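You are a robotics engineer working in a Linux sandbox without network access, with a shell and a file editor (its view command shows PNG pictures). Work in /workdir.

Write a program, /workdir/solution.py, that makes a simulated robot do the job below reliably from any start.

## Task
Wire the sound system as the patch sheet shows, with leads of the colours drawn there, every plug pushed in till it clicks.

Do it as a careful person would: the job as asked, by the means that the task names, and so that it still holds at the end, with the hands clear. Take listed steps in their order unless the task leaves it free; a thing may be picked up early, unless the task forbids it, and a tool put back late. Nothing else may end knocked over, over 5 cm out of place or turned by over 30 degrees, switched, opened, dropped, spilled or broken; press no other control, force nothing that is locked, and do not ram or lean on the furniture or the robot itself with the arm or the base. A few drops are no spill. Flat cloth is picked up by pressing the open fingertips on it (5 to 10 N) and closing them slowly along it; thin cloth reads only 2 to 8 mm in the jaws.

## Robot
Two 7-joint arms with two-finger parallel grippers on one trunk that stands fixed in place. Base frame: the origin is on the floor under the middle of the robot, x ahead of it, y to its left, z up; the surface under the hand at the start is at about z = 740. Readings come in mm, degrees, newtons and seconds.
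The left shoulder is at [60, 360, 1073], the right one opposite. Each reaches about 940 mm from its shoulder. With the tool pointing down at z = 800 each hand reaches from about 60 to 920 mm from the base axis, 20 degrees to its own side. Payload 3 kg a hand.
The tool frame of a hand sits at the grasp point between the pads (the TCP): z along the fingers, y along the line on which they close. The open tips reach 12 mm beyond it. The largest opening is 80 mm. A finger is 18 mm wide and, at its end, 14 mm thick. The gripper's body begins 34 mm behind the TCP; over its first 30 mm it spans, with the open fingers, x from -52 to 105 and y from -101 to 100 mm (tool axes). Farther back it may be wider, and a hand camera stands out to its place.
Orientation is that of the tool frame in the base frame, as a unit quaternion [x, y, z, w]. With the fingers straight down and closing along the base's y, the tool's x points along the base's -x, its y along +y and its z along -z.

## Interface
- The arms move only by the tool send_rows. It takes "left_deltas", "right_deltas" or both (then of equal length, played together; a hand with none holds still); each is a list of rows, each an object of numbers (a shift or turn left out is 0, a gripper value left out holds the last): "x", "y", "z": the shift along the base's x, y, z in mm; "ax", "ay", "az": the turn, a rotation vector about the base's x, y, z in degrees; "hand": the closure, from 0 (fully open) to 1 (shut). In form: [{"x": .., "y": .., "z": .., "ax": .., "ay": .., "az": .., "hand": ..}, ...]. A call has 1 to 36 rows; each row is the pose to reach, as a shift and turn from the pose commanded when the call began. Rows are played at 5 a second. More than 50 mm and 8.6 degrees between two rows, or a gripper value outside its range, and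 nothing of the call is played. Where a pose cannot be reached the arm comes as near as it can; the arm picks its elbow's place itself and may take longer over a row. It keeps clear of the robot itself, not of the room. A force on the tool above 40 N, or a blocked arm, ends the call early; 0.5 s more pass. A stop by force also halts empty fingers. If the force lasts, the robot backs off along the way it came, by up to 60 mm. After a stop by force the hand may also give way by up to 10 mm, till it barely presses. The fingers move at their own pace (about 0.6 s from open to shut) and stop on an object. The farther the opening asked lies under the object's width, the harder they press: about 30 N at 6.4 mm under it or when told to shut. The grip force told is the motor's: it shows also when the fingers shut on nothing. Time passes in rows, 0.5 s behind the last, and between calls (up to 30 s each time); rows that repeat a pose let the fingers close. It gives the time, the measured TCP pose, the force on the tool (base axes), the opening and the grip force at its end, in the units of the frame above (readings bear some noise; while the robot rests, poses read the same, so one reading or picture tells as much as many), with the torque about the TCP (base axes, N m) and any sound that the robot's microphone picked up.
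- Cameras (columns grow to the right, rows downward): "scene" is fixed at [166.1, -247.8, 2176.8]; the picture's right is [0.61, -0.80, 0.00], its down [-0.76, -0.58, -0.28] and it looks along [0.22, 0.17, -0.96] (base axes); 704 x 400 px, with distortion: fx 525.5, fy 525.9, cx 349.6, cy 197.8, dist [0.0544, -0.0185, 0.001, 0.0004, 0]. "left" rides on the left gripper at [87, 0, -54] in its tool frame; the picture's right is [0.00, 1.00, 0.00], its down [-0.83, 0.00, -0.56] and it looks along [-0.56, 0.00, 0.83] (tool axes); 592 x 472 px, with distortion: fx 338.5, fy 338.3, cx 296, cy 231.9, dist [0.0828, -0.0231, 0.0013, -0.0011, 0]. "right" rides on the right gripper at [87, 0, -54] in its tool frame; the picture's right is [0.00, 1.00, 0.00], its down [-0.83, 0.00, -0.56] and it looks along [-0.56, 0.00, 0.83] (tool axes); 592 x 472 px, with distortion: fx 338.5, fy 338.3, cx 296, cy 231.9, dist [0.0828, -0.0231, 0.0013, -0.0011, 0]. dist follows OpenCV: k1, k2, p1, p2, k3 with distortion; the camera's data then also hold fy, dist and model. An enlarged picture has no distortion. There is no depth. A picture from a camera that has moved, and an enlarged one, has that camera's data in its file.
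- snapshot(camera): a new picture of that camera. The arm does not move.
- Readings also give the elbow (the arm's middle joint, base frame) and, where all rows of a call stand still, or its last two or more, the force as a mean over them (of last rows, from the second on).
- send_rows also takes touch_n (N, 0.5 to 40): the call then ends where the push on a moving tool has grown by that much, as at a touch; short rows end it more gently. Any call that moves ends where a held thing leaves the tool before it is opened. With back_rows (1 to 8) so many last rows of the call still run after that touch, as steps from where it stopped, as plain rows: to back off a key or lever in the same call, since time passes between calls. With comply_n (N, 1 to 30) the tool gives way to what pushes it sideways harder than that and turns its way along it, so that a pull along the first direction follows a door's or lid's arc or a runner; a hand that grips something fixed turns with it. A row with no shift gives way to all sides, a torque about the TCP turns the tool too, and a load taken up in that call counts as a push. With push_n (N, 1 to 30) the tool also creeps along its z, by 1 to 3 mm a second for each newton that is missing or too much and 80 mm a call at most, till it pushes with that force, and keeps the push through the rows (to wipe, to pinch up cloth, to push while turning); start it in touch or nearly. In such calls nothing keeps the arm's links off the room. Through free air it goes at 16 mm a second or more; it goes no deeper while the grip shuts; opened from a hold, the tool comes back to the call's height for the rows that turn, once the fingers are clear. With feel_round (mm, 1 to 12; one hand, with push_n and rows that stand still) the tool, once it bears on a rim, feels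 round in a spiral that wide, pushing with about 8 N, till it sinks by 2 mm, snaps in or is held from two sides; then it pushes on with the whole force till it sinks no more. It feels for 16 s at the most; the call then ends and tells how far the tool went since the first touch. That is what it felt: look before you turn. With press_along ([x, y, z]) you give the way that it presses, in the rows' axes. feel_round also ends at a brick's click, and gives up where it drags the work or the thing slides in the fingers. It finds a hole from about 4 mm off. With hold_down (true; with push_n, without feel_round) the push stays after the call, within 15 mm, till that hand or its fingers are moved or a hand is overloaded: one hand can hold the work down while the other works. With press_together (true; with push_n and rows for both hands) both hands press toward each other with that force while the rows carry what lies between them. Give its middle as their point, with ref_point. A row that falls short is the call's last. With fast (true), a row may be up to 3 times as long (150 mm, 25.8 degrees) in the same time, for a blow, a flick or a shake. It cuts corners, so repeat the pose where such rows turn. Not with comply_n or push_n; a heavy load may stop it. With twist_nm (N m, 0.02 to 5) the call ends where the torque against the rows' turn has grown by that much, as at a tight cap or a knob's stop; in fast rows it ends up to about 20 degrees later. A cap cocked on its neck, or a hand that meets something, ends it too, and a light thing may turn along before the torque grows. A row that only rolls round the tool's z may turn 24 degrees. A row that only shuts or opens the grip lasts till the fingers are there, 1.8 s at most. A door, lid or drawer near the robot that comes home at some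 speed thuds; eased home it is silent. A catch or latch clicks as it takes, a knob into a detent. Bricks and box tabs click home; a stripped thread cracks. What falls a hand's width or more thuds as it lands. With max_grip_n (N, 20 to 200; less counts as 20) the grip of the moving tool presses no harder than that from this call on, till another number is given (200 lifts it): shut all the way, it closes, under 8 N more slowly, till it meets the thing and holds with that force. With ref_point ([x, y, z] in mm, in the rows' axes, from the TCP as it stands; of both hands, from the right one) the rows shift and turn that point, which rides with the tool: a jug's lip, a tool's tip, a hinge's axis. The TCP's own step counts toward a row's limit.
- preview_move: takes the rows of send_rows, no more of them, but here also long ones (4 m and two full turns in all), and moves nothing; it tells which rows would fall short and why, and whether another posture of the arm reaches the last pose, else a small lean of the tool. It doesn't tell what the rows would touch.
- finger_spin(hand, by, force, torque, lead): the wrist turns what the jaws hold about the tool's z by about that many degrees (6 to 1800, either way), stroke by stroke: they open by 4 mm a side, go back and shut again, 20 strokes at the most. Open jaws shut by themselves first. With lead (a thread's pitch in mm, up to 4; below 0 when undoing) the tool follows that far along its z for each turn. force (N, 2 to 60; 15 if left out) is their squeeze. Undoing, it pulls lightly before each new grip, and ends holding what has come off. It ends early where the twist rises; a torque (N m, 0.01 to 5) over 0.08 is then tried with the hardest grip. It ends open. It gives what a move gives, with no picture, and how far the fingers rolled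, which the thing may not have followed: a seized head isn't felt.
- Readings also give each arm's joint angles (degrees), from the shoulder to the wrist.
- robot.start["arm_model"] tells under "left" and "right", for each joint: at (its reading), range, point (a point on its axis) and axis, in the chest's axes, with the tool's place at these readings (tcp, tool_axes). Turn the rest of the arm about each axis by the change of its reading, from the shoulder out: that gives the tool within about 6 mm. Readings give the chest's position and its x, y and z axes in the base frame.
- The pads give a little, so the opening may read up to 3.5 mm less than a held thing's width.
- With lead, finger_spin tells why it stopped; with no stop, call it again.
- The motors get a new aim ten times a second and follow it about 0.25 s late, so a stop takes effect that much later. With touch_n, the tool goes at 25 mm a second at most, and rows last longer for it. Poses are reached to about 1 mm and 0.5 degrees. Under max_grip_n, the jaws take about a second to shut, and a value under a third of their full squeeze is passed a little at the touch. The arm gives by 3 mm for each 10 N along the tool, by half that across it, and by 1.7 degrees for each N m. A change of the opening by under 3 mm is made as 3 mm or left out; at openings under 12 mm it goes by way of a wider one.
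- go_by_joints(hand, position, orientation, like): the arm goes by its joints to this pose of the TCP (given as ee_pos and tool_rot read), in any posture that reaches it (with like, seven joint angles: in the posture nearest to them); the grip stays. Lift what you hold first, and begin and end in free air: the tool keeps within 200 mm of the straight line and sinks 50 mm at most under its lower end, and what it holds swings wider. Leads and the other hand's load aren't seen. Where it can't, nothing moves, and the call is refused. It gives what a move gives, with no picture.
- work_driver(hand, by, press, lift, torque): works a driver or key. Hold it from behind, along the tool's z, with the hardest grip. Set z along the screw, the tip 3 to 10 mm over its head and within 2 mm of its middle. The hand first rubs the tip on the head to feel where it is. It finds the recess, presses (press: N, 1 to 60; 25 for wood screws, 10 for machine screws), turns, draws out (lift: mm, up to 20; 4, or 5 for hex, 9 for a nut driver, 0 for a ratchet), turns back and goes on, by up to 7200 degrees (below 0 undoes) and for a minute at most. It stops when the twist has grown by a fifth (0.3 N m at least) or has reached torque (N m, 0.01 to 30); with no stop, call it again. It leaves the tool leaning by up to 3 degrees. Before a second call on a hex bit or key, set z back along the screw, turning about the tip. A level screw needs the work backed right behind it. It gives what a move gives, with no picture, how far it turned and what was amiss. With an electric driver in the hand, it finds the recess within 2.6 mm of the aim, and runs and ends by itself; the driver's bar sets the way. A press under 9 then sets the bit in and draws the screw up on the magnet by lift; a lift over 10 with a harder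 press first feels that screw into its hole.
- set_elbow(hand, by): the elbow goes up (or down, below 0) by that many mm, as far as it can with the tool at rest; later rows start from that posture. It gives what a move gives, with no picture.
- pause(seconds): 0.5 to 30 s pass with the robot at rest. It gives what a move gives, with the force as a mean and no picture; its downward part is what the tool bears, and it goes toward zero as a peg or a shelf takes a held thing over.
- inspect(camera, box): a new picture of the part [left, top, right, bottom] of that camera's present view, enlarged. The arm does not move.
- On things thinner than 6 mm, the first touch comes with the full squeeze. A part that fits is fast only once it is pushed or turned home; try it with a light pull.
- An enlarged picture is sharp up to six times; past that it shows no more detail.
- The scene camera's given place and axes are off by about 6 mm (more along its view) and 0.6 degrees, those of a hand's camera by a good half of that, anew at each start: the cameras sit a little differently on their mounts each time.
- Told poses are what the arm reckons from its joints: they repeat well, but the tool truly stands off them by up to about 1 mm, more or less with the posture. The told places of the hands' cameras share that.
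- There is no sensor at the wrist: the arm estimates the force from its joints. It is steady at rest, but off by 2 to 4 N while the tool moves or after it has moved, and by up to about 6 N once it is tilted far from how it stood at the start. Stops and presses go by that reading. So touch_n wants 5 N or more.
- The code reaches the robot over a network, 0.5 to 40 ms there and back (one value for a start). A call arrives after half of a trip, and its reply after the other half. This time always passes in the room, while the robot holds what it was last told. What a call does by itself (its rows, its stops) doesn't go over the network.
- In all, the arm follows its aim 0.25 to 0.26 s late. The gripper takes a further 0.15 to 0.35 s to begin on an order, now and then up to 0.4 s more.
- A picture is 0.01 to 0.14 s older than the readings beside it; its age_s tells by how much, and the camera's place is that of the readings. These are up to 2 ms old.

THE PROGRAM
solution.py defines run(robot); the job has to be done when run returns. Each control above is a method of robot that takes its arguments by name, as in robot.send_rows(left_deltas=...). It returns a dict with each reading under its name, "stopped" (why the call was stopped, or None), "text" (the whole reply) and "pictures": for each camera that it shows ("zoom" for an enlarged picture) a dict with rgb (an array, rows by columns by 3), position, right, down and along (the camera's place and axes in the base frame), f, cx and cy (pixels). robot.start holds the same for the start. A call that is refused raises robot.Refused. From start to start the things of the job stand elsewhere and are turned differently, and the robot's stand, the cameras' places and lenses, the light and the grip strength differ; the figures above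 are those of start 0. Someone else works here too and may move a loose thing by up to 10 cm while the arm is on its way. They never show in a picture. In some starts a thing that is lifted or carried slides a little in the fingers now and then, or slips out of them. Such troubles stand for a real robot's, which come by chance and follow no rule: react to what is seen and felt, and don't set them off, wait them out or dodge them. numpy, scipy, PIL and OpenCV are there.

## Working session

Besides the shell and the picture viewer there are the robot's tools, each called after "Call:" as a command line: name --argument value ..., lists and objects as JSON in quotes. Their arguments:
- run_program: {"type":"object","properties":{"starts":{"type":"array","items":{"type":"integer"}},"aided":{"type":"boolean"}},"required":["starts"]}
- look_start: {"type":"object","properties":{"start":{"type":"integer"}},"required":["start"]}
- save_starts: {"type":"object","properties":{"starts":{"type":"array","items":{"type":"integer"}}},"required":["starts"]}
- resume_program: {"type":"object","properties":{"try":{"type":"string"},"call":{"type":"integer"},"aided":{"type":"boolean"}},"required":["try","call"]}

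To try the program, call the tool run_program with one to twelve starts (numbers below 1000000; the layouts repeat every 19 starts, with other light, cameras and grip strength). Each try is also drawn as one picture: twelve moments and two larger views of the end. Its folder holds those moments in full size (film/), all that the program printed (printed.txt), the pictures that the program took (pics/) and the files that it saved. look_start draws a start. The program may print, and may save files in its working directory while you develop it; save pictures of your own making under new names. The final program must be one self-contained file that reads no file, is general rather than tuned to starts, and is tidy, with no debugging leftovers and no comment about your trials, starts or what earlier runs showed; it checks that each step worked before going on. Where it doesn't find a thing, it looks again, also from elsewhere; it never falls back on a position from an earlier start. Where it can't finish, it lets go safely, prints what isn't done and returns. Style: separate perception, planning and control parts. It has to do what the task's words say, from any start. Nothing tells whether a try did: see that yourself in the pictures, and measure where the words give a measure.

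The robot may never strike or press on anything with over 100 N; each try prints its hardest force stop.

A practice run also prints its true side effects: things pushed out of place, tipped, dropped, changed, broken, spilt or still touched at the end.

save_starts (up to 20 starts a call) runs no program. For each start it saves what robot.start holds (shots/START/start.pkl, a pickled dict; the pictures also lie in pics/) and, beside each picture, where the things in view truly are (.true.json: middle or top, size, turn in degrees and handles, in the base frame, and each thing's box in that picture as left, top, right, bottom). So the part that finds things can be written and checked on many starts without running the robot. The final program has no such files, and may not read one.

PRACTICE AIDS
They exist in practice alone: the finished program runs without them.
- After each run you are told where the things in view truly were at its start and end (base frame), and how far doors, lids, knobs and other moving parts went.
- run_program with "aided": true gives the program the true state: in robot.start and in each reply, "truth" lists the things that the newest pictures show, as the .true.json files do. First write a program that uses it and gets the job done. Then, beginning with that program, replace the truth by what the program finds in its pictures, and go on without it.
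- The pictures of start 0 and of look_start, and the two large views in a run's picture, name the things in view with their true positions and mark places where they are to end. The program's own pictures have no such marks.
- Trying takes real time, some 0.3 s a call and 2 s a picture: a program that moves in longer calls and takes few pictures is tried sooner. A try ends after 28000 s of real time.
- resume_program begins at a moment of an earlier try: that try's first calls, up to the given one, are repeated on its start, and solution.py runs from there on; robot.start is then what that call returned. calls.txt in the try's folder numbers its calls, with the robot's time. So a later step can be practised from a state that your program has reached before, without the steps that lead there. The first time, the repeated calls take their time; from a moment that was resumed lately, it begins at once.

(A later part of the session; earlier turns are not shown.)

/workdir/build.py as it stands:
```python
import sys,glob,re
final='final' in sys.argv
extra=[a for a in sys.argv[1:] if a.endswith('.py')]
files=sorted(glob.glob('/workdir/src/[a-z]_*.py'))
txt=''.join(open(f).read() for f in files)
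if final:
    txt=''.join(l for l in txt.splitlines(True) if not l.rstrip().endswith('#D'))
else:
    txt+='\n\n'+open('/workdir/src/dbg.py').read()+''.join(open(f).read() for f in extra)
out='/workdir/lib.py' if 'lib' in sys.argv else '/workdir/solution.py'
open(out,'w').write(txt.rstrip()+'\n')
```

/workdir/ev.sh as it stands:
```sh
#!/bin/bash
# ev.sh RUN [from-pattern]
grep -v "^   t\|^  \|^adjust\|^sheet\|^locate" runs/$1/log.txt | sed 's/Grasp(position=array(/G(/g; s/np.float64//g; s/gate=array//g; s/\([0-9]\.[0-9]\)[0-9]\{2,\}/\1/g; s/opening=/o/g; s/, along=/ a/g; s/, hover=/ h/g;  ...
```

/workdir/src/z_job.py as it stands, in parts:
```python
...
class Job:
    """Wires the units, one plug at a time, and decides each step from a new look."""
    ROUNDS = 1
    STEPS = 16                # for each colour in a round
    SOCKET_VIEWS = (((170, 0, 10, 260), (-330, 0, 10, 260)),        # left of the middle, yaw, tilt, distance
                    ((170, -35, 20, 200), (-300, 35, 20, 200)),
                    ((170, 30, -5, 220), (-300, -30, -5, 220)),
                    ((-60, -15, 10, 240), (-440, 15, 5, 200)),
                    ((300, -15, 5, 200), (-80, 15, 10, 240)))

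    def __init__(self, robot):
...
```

```bash
cd /workdir && grep -h UNWIND runs/012_*/log.txt | cut -c1-200 | head -30; for r in runs/012_*; do echo $r $(grep -h SUMMARY $r/log.txt); done
```

```text
UNWIND left [77.2, -47.6, -66.6, 129.9, -31.0, 99.3, 30.7] [3.6, -14.9, -6.3, 132.5, -2.5, 87.2, -1.3] 155.2 [-0.3 -0.5  0.3]
UNWIND left [-18.6, -5.1, 46.5, 120.7, 14.8, 85.9, 23.0] [23.7, -3.5, 5.3, 120.9, 12.2, 85.1, 25.5] 192.9 [-0.  -0.6 -0.4]
UNWIND left [39.1, 4.0, -32.5, 111.9, 4.9, 89.6, 4.9] [8.2, 3.5, -0.8, 111.8, 3.2, 89.6, 6.5] 132.8 [0.4 0.  0.4]
UNWIND left [-28.5, 21.2, 60.2, 101.4, -5.0, 89.3, 34.5] [18.4, 11.8, 6.4, 101.3, 8.8, 89.8, 23.0] 415.8 [-0.3 -0.1 -0.2]
UNWIND right [59.2, -21.3, -47.1, 131.8, -8.2, 87.3, 19.9] [15.0, -14.0, -6.6, 131.7, 1.9, 86.9, 8.2] 450.3 [ 0.1 -0.3 -0.2]
UNWIND right [69.1, -17.8, -48.6, 129.4, -3.2, 85.6, 25.6] [21.9, -11.4, -5.0, 129.2, 6.5, 86.0, 15.5] 491.1 [-0.  -0.4  0.1]
UNWIND right [-27.7, 3.6, 36.3, 112.5, 1.6, 89.1, 8.4] [-1.8, 2.9, 9.8, 112.6, 2.9, 89.2, 7.2] 443.1 [-0.2  0.3 -0.2]
UNWIND right [-26.7, 21.6, 54.6, 104.8, -8.1, 80.6, 31.3] [18.4, 13.5, 3.8, 105.0, 6.6, 80.3, 20.3] 616.6 [-0.1  0.2  0.1]
UNWIND left [54.7, 11.3, -14.2, 103.0, 18.5, 86.1, 36.0] [31.7, 11.0, 10.5, 103.3, 14.6, 85.1, 39.0] 171.8 [-0.2  0.5  0.4]
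UNWIND left [-87.4, -35.5, 118.2, 86.6, 43.5, 98.9, 27.8] [33.3, 21.8, 15.9, 89.0, 12.9, 86.8, 46.6] 550.4 [ 0.3 -0.   0.3]
UNWIND right [-33.1, 19.0, 70.3, 107.4, -2.3, 86.0, 39.6] [23.5, 7.6, 7.5, 107.2, 11.8, 87.2, 28.0] 312.5 [-0.3  0.5 -0. ]
UNWIND right [46.5, -9.0, -52.8, 122.3, -9.1, 88.1, -2.3] [9.5, -5.6, -17.5, 122.6, -4.9, 87.4, -6.3] 447.5 [-0.4  0.1 -0.3]
UNWIND right [-123.5, 10.9, 114.7, 121.1, -12.5, 88.6, -3.1] [-1.8, -4.4, -9.8, 121.3, -5.7, 87.6, -10.0] 513.8 [-0.3  0.3  0.4]
UNWIND right [-22.4, 3.7, 41.9, 119.2, 4.4, 77.0, 17.9] [20.3, 2.7, -1.6, 119.2, 6.7, 77.2, 15.9] 645.4 [-0.2 -0.2  0.2]
UNWIND right [54.8, 26.5, -10.1, 86.8, 18.6, 82.1, 40.1] [37.4, 26.7, 11.6, 87.0, 9.6, 80.6, 45.6] 488.4 [ 0.5 -0.3  0.1]
UNWIND left [32.3, 2.7, -35.0, 113.4, 0.6, 89.0, -3.1] [15.6, 2.7, -17.9, 113.0, -0.1, 89.7, -2.4] 187.3 [0.3 0.2 0.2]
UNWIND left [47.6, -19.4, -40.4, 132.1, -7.5, 87.7, 13.6] [6.9, -14.5, -2.9, 132.3, 1.2, 87.1, 3.9] 69.2 [-0.   0.  -0.5]
UNWIND left [45.7, -18.1, -36.6, 132.0, -5.3, 87.1, 14.0] [13.4, -14.4, -6.7, 132.1, 1.5, 87.0, 6.6] 106.4 [-0.2  0.   0.3]
UNWIND left [50.0, -20.1, -42.4, 132.1, -8.3, 87.8, 14.3] [6.5, -14.6, -2.5, 132.4, 1.3, 86.9, 4.0] 141.9 [ 0.4  0.  -0.1]
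UNWIND left [74.8, 19.9, -35.5, 94.6, 26.6, 89.9, 33.8] [31.9, 17.2, 14.3, 95.3, 13.6, 86.0, 43.2] 487.2 [0.2 0.2 0.5]
UNWIND left [63.3, 15.2, -22.6, 98.6, 21.8, 87.4, 35.6] [32.6, 14.3, 11.8, 99.0, 14.3, 85.3, 41.0] 548.7 [-0.2  0.5  0.2]
UNWIND right [-44.4, -19.5, 59.5, 126.4, 20.7, 89.9, 4.7] [23.3, -9.7, -3.1, 127.5, 8.1, 85.6, 17.8] 590.7 [0.2 0.2 0.1]
UNWIND right [-112.2, 24.8, 126.1, 131.4, -11.4, 88.2, 23.3] [14.0, -13.8, -5.2, 131.5, 2.4, 86.9, 8.6] 632.9 [0.4 0.4 0.1]
UNWIND left [94.0, -29.2, -73.0, 130.4, -18.7, 78.9, 34.8] [13.0, -7.4, 2.1, 131.1, 5.4, 75.8, 12.8] 740.0 [ 0.2 -0.   0.2]
UNWIND right [-35.2, 8.0, 72.9, 114.0, 7.6, 83.7, 36.7] [22.8, 2.5, 12.4, 114.0, 13.5, 84.7, 31.5] 322.8 [-0.  -0.1 -0.2]
UNWIND right [52.9, 26.6, -7.9, 86.6, 17.8, 82.0, 40.7] [37.2, 26.8, 11.7, 86.9, 9.6, 80.5, 45.8] 533.0 [ 0.3  0.  -0.3]
UNWIND left [72.8, -22.5, -54.3, 130.2, -7.9, 86.8, 26.5] [21.1, -12.5, -7.1, 130.3, 4.7, 86.5, 13.1] 145.8 [0.2 0.  0.2]
UNWIND right [61.8, 35.2, -17.9, 74.2, 24.5, 87.1, 41.1] [40.8, 34.3, 11.8, 75.2, 8.8, 83.9, 49.3] 498.9 [ 0.4 -0.4 -0.5]
UNWIND right [-42.4, 3.2, 44.9, 113.3, -1.1, 89.2, 3.1] [-13.2, 2.4, 15.0, 113.4, 0.2, 89.3, 2.0] 448.1 [ 0.  -0.2 -0.3]
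runs/012_start10 SUMMARY {'STEP': 14, 'SCAN': 18, 'FETCH': 2, 'MISSED': 0, 'PUSH': 12, 'snap': 12, 'RESEAT': 0} real 1397
runs/012_start11 SUMMARY {'STEP': 22, 'SCAN': 22, 'FETCH': 9, 'MISSED': 0, 'PUSH': 13, 'snap': 13, 'RESEAT': 1} real 1579
runs/012_start12 SUMMARY {'STEP': 13, 'SCAN': 13, 'FETCH': 1, 'MISSED': 0, 'PUSH': 12, 'snap': 12, 'RESEAT': 0} real 1173
runs/012_start13 SUMMARY {'STEP': 16, 'SCAN': 15, 'FETCH': 3, 'MISSED': 0, 'PUSH': 12, 'snap': 12, 'RESEAT': 0} real 1412
runs/012_start14 SUMMARY {'STEP': 15, 'SCAN': 15, 'FETCH': 2, 'MISSED': 1, 'PUSH': 12, 'snap': 12, 'RESEAT': 0} real 1376
runs/012_start15 SUMMARY {'STEP': 15, 'SCAN': 27, 'FETCH': 3, 'MISSED': 0, 'PUSH': 12, 'snap': 12, 'RESEAT': 0} real 1413
runs/012_start16 SUMMARY {'STEP': 12, 'SCAN': 12, 'FETCH': 0, 'MISSED': 0, 'PUSH': 12, 'snap': 12, 'RESEAT': 0} real 1097
runs/012_start17 SUMMARY {'STEP': 15, 'SCAN': 21, 'FETCH': 3, 'MISSED': 0, 'PUSH': 12, 'snap': 12, 'RESEAT': 0} real 1428
runs/012_start4 SUMMARY {'STEP': 17, 'SCAN': 21, 'FETCH': 5, 'MISSED': 0, 'PUSH': 12, 'snap': 12, 'RESEAT': 0} real 1561
runs/012_start7 SUMMARY {'STEP': 13, 'SCAN': 13, 'FETCH': 1, 'MISSED': 0, 'PUSH': 12, 'snap': 12, 'RESEAT': 0} real 1261
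runs/012_start8 SUMMARY {'STEP': 12, 'SCAN': 12, 'FETCH': 0, 'MISSED': 0, 'PUSH': 12, 'snap': 12, 'RESEAT': 0} real 1113
runs/012_start9 SUMMARY {'STEP': 13, 'SCAN': 17, 'FETCH': 1, 'MISSED': 0, 'PUSH': 12, 'snap': 12, 'RESEAT': 0} real 1198
```

```bash
cd /workdir && cat rp.py && python3 build.py lib && python3 rp.py 012_start11 22 23
```

```text
import pickle,glob,sys
from viz import *
np.set_printoptions(precision=2,suppress=True,linewidth=200)
class S: pass
def get(run,n):
    if isinstance(n,int): n=glob.glob(f'/workdir/runs/{run}/d{n:03d}_*.pkl')[0]
    d=pickle.load(open(n,'rb')); s=S(); s.__dict__.update(d); s.kind=n.split('_')[-1][:-4]; s.f=n
    s.units=[Unit(*u) for u in d['units']]; s.row=Row(*d['row']); s.view=View(d['picture'],d['mount'])
    if 'pictures' in d: s.views=[View(p,d['mount']) for p in d['pictures']]
    return s
def table_of(s):
    return map_table(s.view,s.hues,s.units,s.row.point(s.row.left(s.view.position),220,LYING_HEIGHT),(480,800),1.0)
def near_of(s):
    p=Plug(s.plug[0],s.plug[1],s.colour,s.plug[2])
    if hasattr(s,'eye'): v=View(s.eye[0]); v.position=s.eye[1]
    else: v=get(None,[g for g in sorted(glob.glob(s.f.rsplit('/',1)[0]+'/d*_scan.pkl')) if g<s.f][-1]).view
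    s.relief=Relief([map_table(w,s.hues,s.units,p.point(-55),(400,400),1.0) for w in s.views])
    return Surroundings(s.relief,Lead((p,p),s.path,0,v),s.row,s.units,s.plugged)
def draw_near(s,near,scale=1.3,text=None):
    tm=s.relief.tables[-1]; boxes=[]; paths=[near.cord[:,:2]]
    reach=Reach(pickle.load(open(f"/workdir/shots/{int(s.f.split('start')[1].split('/')[0])%19}/start.pkl",'rb')))
    g,area=near.barrel_grasp(lambda g:reach.reaches(g.pose()))
    text=f'{text} a{area:.0f}'
    if area>8:
        mine=[k for k,c in s.plugged.items() if c==s.colour]
        anchor=s.units[mine[-1][0]].socket(mine[-1][1])-70*heading(s.row.yaw) if len(mine)%2 else None
        plan=near.fetch_plan(reach,anchor,np.random.default_rng(0))
        g=plan and plan[0]
        if plan: paths.append(np.array([g.position[:2],plan[1].position[:2]])); text+=f' L{-25-g.along:.0f} z{g.position[2]-740:.0f} lift{plan[2]:.0f} c{near.cost:.0f}'
    if g:
        w=g.opening/2+14; P=Plug(g.position,g.yaw,0); boxes.append(P.point([-9,11,11,-9],[-w,-w,w,w]))
        if g.hover: boxes.append(Plug(g.position+g.gate,g.yaw,0).point([-9,11,11,50,11,11,-9],[-14,-14,0,0,0,14,14]))
    pts=np.r_[near.points[near.along==-np.inf],near.cord[near.plain]]
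    return draw(tm,[near.plug],paths,scale,boxes=boxes,text=text,heights=pts)
def show(run,n,scale=1.0):
    s=get(run,n)
    if s.kind in('held','seat','lift'): 
        im=np.ascontiguousarray(s.view.rgb[::-1,::-1]); cv2.putText(im,f'{run} {n}',(3,14),0,.45,(255,255,0),1); return im
    if s.kind=='close': return draw_near(s,near_of(s),text=f'{run} {n}')
    tm=table_of(s); P=[p for c in range(3) for p in tm.find_plugs(c)]
    return draw(tm,P,[l[1] for l in s.leads] if s.kind=='scan' else [],scale*0.65,text=f'{run} {n}')
if __name__=='__main__':
    ims=[];run=None
    for a in sys.argv[1:]:
        if '_' in a: run=a
        else: ims.append(show(run,int(a)))
    sheet_of(ims,3 if len(ims)>4 else 2)
```

```bash
cd /workdir && ./ev.sh 012_start15 200 | grep -v "^CLOSE\|^HELD\|^UNW" | cut -c1-200; grep "^locate" runs/012_start15/log.txt
```

```text
SCAN 1 0 [] [(522, 187, -16, 1.8), (507, 118, -16, 1.79), (562, 237, 8, 1.78), (553, 305, 10, 1.68)] -> [([0, 1], 2.9, 420), ([2, 3], 3.2, 420)] 20.0
STEP 0 (0, 2) left [522. 187. 746.] -16 0.33 stuck 0
GRASP 0 True [ 0.4 -0.1  0. ] 0 1.7 0 G([520.72, 187.29, 754.5 ] y-16.0 t12, o28 a-2 h0.0, ([0., 0., 0.]))
PUSH (0, 2) True True [ 3.  -0.6 -0.1] [ 0.   -0.3  -0.05]
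SCAN 4 0 [(0, 2)] [(641, 204, 0, 1.0), (562, 238, 8, 1.79), (541, 89, -26, 1.78), (553, 306, 9, 1.78)] -> [([2, 0], 3.5, 436), ([1, 3], 2.9, 420)] 17.9
STEP 0 (1, 1) left [541.  89. 746.] -26 0.19 stuck 0
GRASP 0 True [-0.9  0.6  0. ] -1 1.72 0 G([538.35,  90.81, 754.5 ] y-26.7 t12, o28 a-2 h0.0, ([0., 0., 0.]))
PUSH (1, 1) True True [3.4 0.1 0.4] [ 0.   -0.25  0.17]
SCAN 7 0 [] [(564, 235, 20, 1.76), (553, 305, 14, 1.75)] -> [([1, 0], 2.9, 420)] 20.0
STEP 0 (1, 0) left [564. 235. 746.] 20 0.2 stuck 0
GRASP 0 True [-0.3 -0.1  0. ] 1 1.71 0 G([556.25, 232.37, 754.5 ] y21.1 t12, o28 a-8 h18.0, ([0., 0., 0.]))
PUSH (1, 0) True True [ 1.3 -0.3  0.4] [-0.   -0.37  0.39]
SCAN 10 0 [(1, 0)] [(644, 119, -1, 1.0), (552, 302, 35, 1.78)] -> [([1, 0], 3.8, 440)] 20.0
STEP 0 (0, 1) left [552. 302. 746.] 35 0.28 stuck 0
GRASP 0 True [-0.5 -0.1  0. ] 0 1.73 -7 G([547.29, 299.52, 754.5 ] y28.1 t12, o28 a-5 h0.0, ([0., 0., 0.]))
PUSH (0, 1) True True [2.3 0.9 0.1] [-0.    0.08  0.44]
SCAN 13 1 [] [(510, -24, -16, 1.8), (529, 41, -17, 1.79), (531, -185, -15, 1.78), (549, -119, -14, 1.77)] -> [([1, 0], 2.7, 416), ([3, 2], 2.9, 420)] 20.0
STEP 1 (2, 1) right [ 531. -185.  746.] -15 0.47 stuck 0
GRASP 0 True [-0.3  0.6  0. ] 0 1.76 0 G([ 528.85, -184.12,  754.5 ] y-15.2 t12, o28 a-2 h0.0, ([0., 0., 0.]))
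PUSH (2, 1) True True [ 1.  -1.4  0.5] [-0.   -0.7   0.25]
SCAN 16 1 [(2, 1)] [(641, -233, 0, 1.0), (527, 41, -15, 1.8), (509, -24, -16, 1.79), (564, -109, 21, 1.78)] -> [([3, 0], 5.4, 436), ([2, 1], 2.8, 416)] 20.0
STEP 1 (1, 3) right [ 564. -109.  746.] 21 0.45 stuck 0
GRASP 0 True [1.9 0.5 0. ] -1 1.78 0 G([ 563.93, -109.25,  754.5 ] y20.0 t12, o28 a-2 h0.0, ([0., 0., 0.]))
PUSH (1, 3) True True [ 2.5 -0.4  0.2] [-0.   -0.88  0.38]
SCAN 19 1 [] [(528, 42, -16, 1.78), (509, -24, -15, 1.36)] -> [([0, 1], 2.8, 420)] 20.0
STEP 1 (2, 0) right [509. -24. 746.] -15 0.61 stuck 0
GRASP 18 True [ 1.3 -1.1  0. ] 0 1.44 21 G([512.56, -25.18, 754.5 ] y5.7 t12, o35 a2 h18.0, ([-2.43, 23.88,  0.  ]))
FETCH (G([433.68,  -3.66, 753.6 ] y-13.5 t4.0, o14.0 a-77.0 h0.0, ([0., 0., 0.])), 'to', array([354.,  16., 757.]), 'lift', 10, 'cost', 25)
SCAN 21 1 [] [(475, 51, -20, 1.8), (430, -6, -14, 1.8)] -> [([0, 1], 2.8, 416)] 20.0
STEP 1 (2, 0) right [430.  -6. 746.] -14 0.66 stuck 1
GRASP 0 True [1.4 0.7 0. ] -2 1.77 0 G([429.43,  -4.57, 754.5 ] y-16.0 t12, o28 a-2 h0.0, ([0., 0., 0.]))
PUSH (2, 0) True True [1.9 0.6 0.1] [-0.   -0.58  0.44]
SCAN 24 1 [(2, 0)] [(641, -186, 0, 1.0), (489, 47, 61, 1.62)] -> [([0, 1], 2.7, 436)] 20.0
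STEP 1 (1, 2) right [489.  47. 746.] 61 0.46 stuck 0
GRASP 0 True [-0.1 -0.3  0. ] 0 1.69 0 G([487.76,  44.76, 754.5 ] y61.1 t12, o28 a-2 h18.0, ([  7.1 , -24.45,  -0.  ]))
PUSH (1, 2) True True [ 2.7 -0.2 -0.3] [-0.   -0.65  0.27]
SCAN 27 2 [] [(505, -291, -30, 1.71), (491, -448, -28, 1.7), (509, -227, 13, 1.69), (514, -390, -25, 1.68)] -> [([2, 0], 3.5, 420), ([3, 1], 2.9, 420)] 20.0
STEP 2 (3, 1) right [ 509. -227.  746.] 13 0.42 stuck 0
GRASP 0 True [ 1.4 -0.   0. ] -1 1.69 0 G([ 508.86, -227.87,  754.5 ] y12.0 t12, o28 a-2 h18.0, ([  2.49, -11.74,   0.  ]))
PUSH (3, 1) True True [ 3.  -0.3 -0.8] [ 0.01 -0.87 -0.12]
SCAN 30 2 [(3, 1)] [(625, -405, 3, 1.0), (553, -474, -57, 1.59), (491, -448, -23, 1.56)] -> [([1, 0], 4.1, 428), ([2, -1], 25.0, 464)] -13.1
SCAN 31 2 [(3, 1)] [(630, -394, 3, 1.0), (553, -472, -61, 1.63), (490, -447, -24, 1.54)] -> [([1, 0], 5.3, 440), ([2, -1], 25.0, 464)] -13.3
SCAN 32 2 [(3, 1)] [(630, -417, 3, 1.0), (491, -449, -24, 1.47)] -> [([0, -1], 25.0, 464), ([1, -1], 25.0, 464)] -40.0
SCAN 33 2 [(3, 1)] [(627, -378, 3, 1.0), (551, -470, -61, 1.75), (490, -446, -23, 1.57)] -> [([1, 0], 9.1, 448), ([2, -1], 25.0, 464)] -17.0
SCAN 34 2 [(3, 1)] [(627, -433, 3, 1.0)] -> [] -inf
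STEP 2 (1, 4) right [ 553. -474.  746.] -57 0.54 stuck 0
GRASP inf True [-1.1  3.2  0. ] -2 1.54 None None
FETCH (G([ 486.8 , -363.42,  779.5 ] y-64.9 t4.0, o14.0 a-125.0 h0.0, ([0., 0., 0.])), 'to', array([ 347., -444.,  757.]), 'lift', 50, 'cost', 35)
SCAN 36 2 [(3, 1)] [(625, -395, 3, 1.0), (414, -523, -118, 1.71), (490, -447, -24, 1.52)] -> [([0, 1], 5.0, 436), ([2, -1], 25.0, 464)] -18.2
SCAN 37 2 [(3, 1)] [(630, -383, 3, 1.0), (415, -521, -115, 1.61), (490, -446, -23, 1.56)] -> [([1, 0], 13.6, 448), ([2, -1], 25.0, 464)] -21.3
SCAN 38 2 [(3, 1)] [(630, -406, 3, 1.0), (414, -524, -118, 1.78), (491, -448, -23, 1.53)] -> [([1, 0], 5.7, 440), ([2, -1], 25.0, 464)] -17.3
SCAN 39 2 [(3, 1)] [(627, -367, 3, 1.0), (416, -519, -113, 1.59), (489, -445, -20, 1.51)] -> [([0, 1], 19.0, 248), ([2, -1], 25.0, 168)] -24.0
SCAN 40 2 [(3, 1)] [(627, -422, 3, 1.0), (491, -448, -25, 1.48)] -> [([0, -1], 25.0, 464), ([1, -1], 25.0, 464)] -40.0
STEP 2 (1, 4) right [ 414. -524.  746.] -118 0.95 stuck 1
GRASP 0 True [1.4 2.3 0. ] -1 1.57 0 G([ 416.04, -520.45,  754.5 ] y-118.8 t12, o28 a-2 h0.0, ([0., 0., 0.]))
PUSH (1, 4) True True [ 1.6 -0.2  0.2] [ 0.01 -0.97 -0.01]
SCAN 43 2 [] [(490, -447, -25, 1.49)] -> [([0, -1], 25.0, 464)] -10.0
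SCAN 44 2 [] [(490, -446, -21, 1.55)] -> [([0, -1], 25.0, 464)] -10.0
SCAN 45 2 [] [(491, -448, -25, 1.45)] -> [([0, -1], 25.0, 464)] -10.0
SCAN 46 2 [] [(489, -445, -19, 1.53)] -> [([0, -1], 25.0, 120)] -10.0
SCAN 47 2 [] [(491, -449, -25, 1.49)] -> [([0, -1], 25.0, 464)] -10.0
STEP 2 (3, 2) right [ 490. -447.  746.] -25 0.54 stuck 0
GRASP 248 True [ 1.3 -0.5  0. ] 0 1.49 -28 G([ 493.57, -448.35,  754.5 ] y-52.7 t12, o35 a2 h18.0, ([-4.78, -3.63,  0.  ]))
FETCH (G([ 449.74, -427.89,  755.  ] y-25.3 t4.0, o14.0 a-45.0 h0.0, ([0., 0., 0.])), 'to', array([ 410., -448.,  757.]), 'lift', 50, 'cost', 21)
SCAN 49 2 [] [(449, -468, -27, 1.75), (496, -430, -41, 1.75)] -> [([0, 1], 2.8, 416)] 20.0
STEP 2 (1, 5) right [ 496. -430.  746.] -41 0.51 stuck 1
GRASP 0 True [ 1.5 -0.2  0. ] 0 1.7 0 G([ 496.24, -428.5 ,  754.5 ] y-40.8 t12, o28 a-2 h0.0, ([0., 0., 0.]))
PUSH (1, 5) True True [ 0.6 -0.1  0.6] [ 0.01 -1.01  0.3 ]
SCAN 52 2 [(1, 5)] [(642, -77, 0, 1.0), (457, -359, -77, 1.75)] -> [([1, 0], 5.5, 440)] 20.0
STEP 2 (3, 2) right [ 457. -359.  746.] -77 0.83 stuck 0
GRASP 0 True [0.8 0.5 0. ] 0 1.76 0 G([ 457.26, -357.02,  754.5 ] y-77.1 t12, o28 a-2 h0.0, ([0., 0., 0.]))
PUSH (3, 2) True True [ 1.  -0.3  0.1] [ 0.01 -1.16  0.35]
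SEATS {(0, 2): -1.25, (0, 1): -0.5, (1, 1): -0.5, (1, 0): 0.25, (1, 3): -0.5, (1, 2): -0.5, (1, 4): -0.5, (1, 5): -1.0, (2, 1): -0.5, (2, 0): -0.25, (3, 1): -1.0, (3, 2): -1.0}
All leads are wired.
SUMMARY {'STEP': 15, 'SCAN': 27, 'FETCH': 3, 'MISSED': 0, 'PUSH': 12, 'snap': 12, 'RESEAT': 0} real 1413
locate (0, 2) [0, 1, 2] [ 0.1 -0.1  0. ] 0.0
locate (1, 1) [0, 1, 2, 3, 4] [-0.2 -0.3  0. ] 0.1
locate (1, 0) [0, 2, 3] [3.  0.1 0. ] -1.4
locate (0, 1) [0, 1] [ 0.5 -0.5  0. ] 0.0
locate (2, 1) [0, 1, 2] [-0.1  0.1  0. ] -0.0
locate (1, 3) [2, 3, 4, 5] [1.7 0.5 0. ] -0.2
locate (2, 0) [0, 2] [ 0.1 -0.2  0. ] -0.0
locate (1, 2) [2, 4, 5] [ 0.1 -0.3  0. ] -0.2
locate (3, 1) [0, 1, 2] [0.1 0.1 0. ] 2.5
locate (1, 4) [4, 5] [ 0.2 -0.   0. ] -0.2
locate (1, 5) [5] [0.3 0.2 0. ] -0.2
locate (3, 2) [0, 2] [0.2 0.1 0. ] 2.5
```

View /workdir/v/m.png

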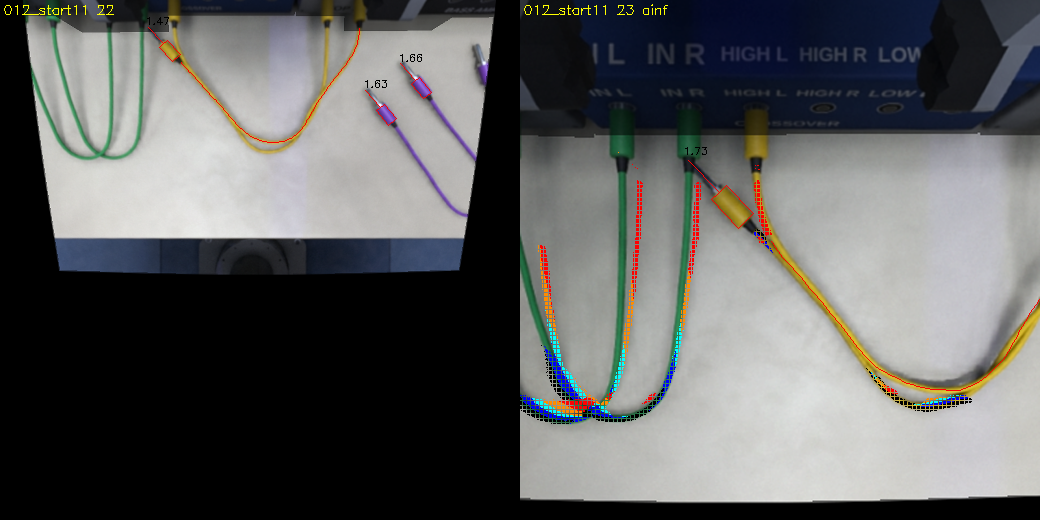

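```bash
cd /workdir && sed -i 's/    ROUNDS = 1/    ROUNDS = 3/' src/z_job.py && python3 build.py && python3 -m py_compile solution.py && cp -r src src_v3 && df -h . | tail -1
```

```text
/dev/vda        252G  4.3G   77G   6% /
```

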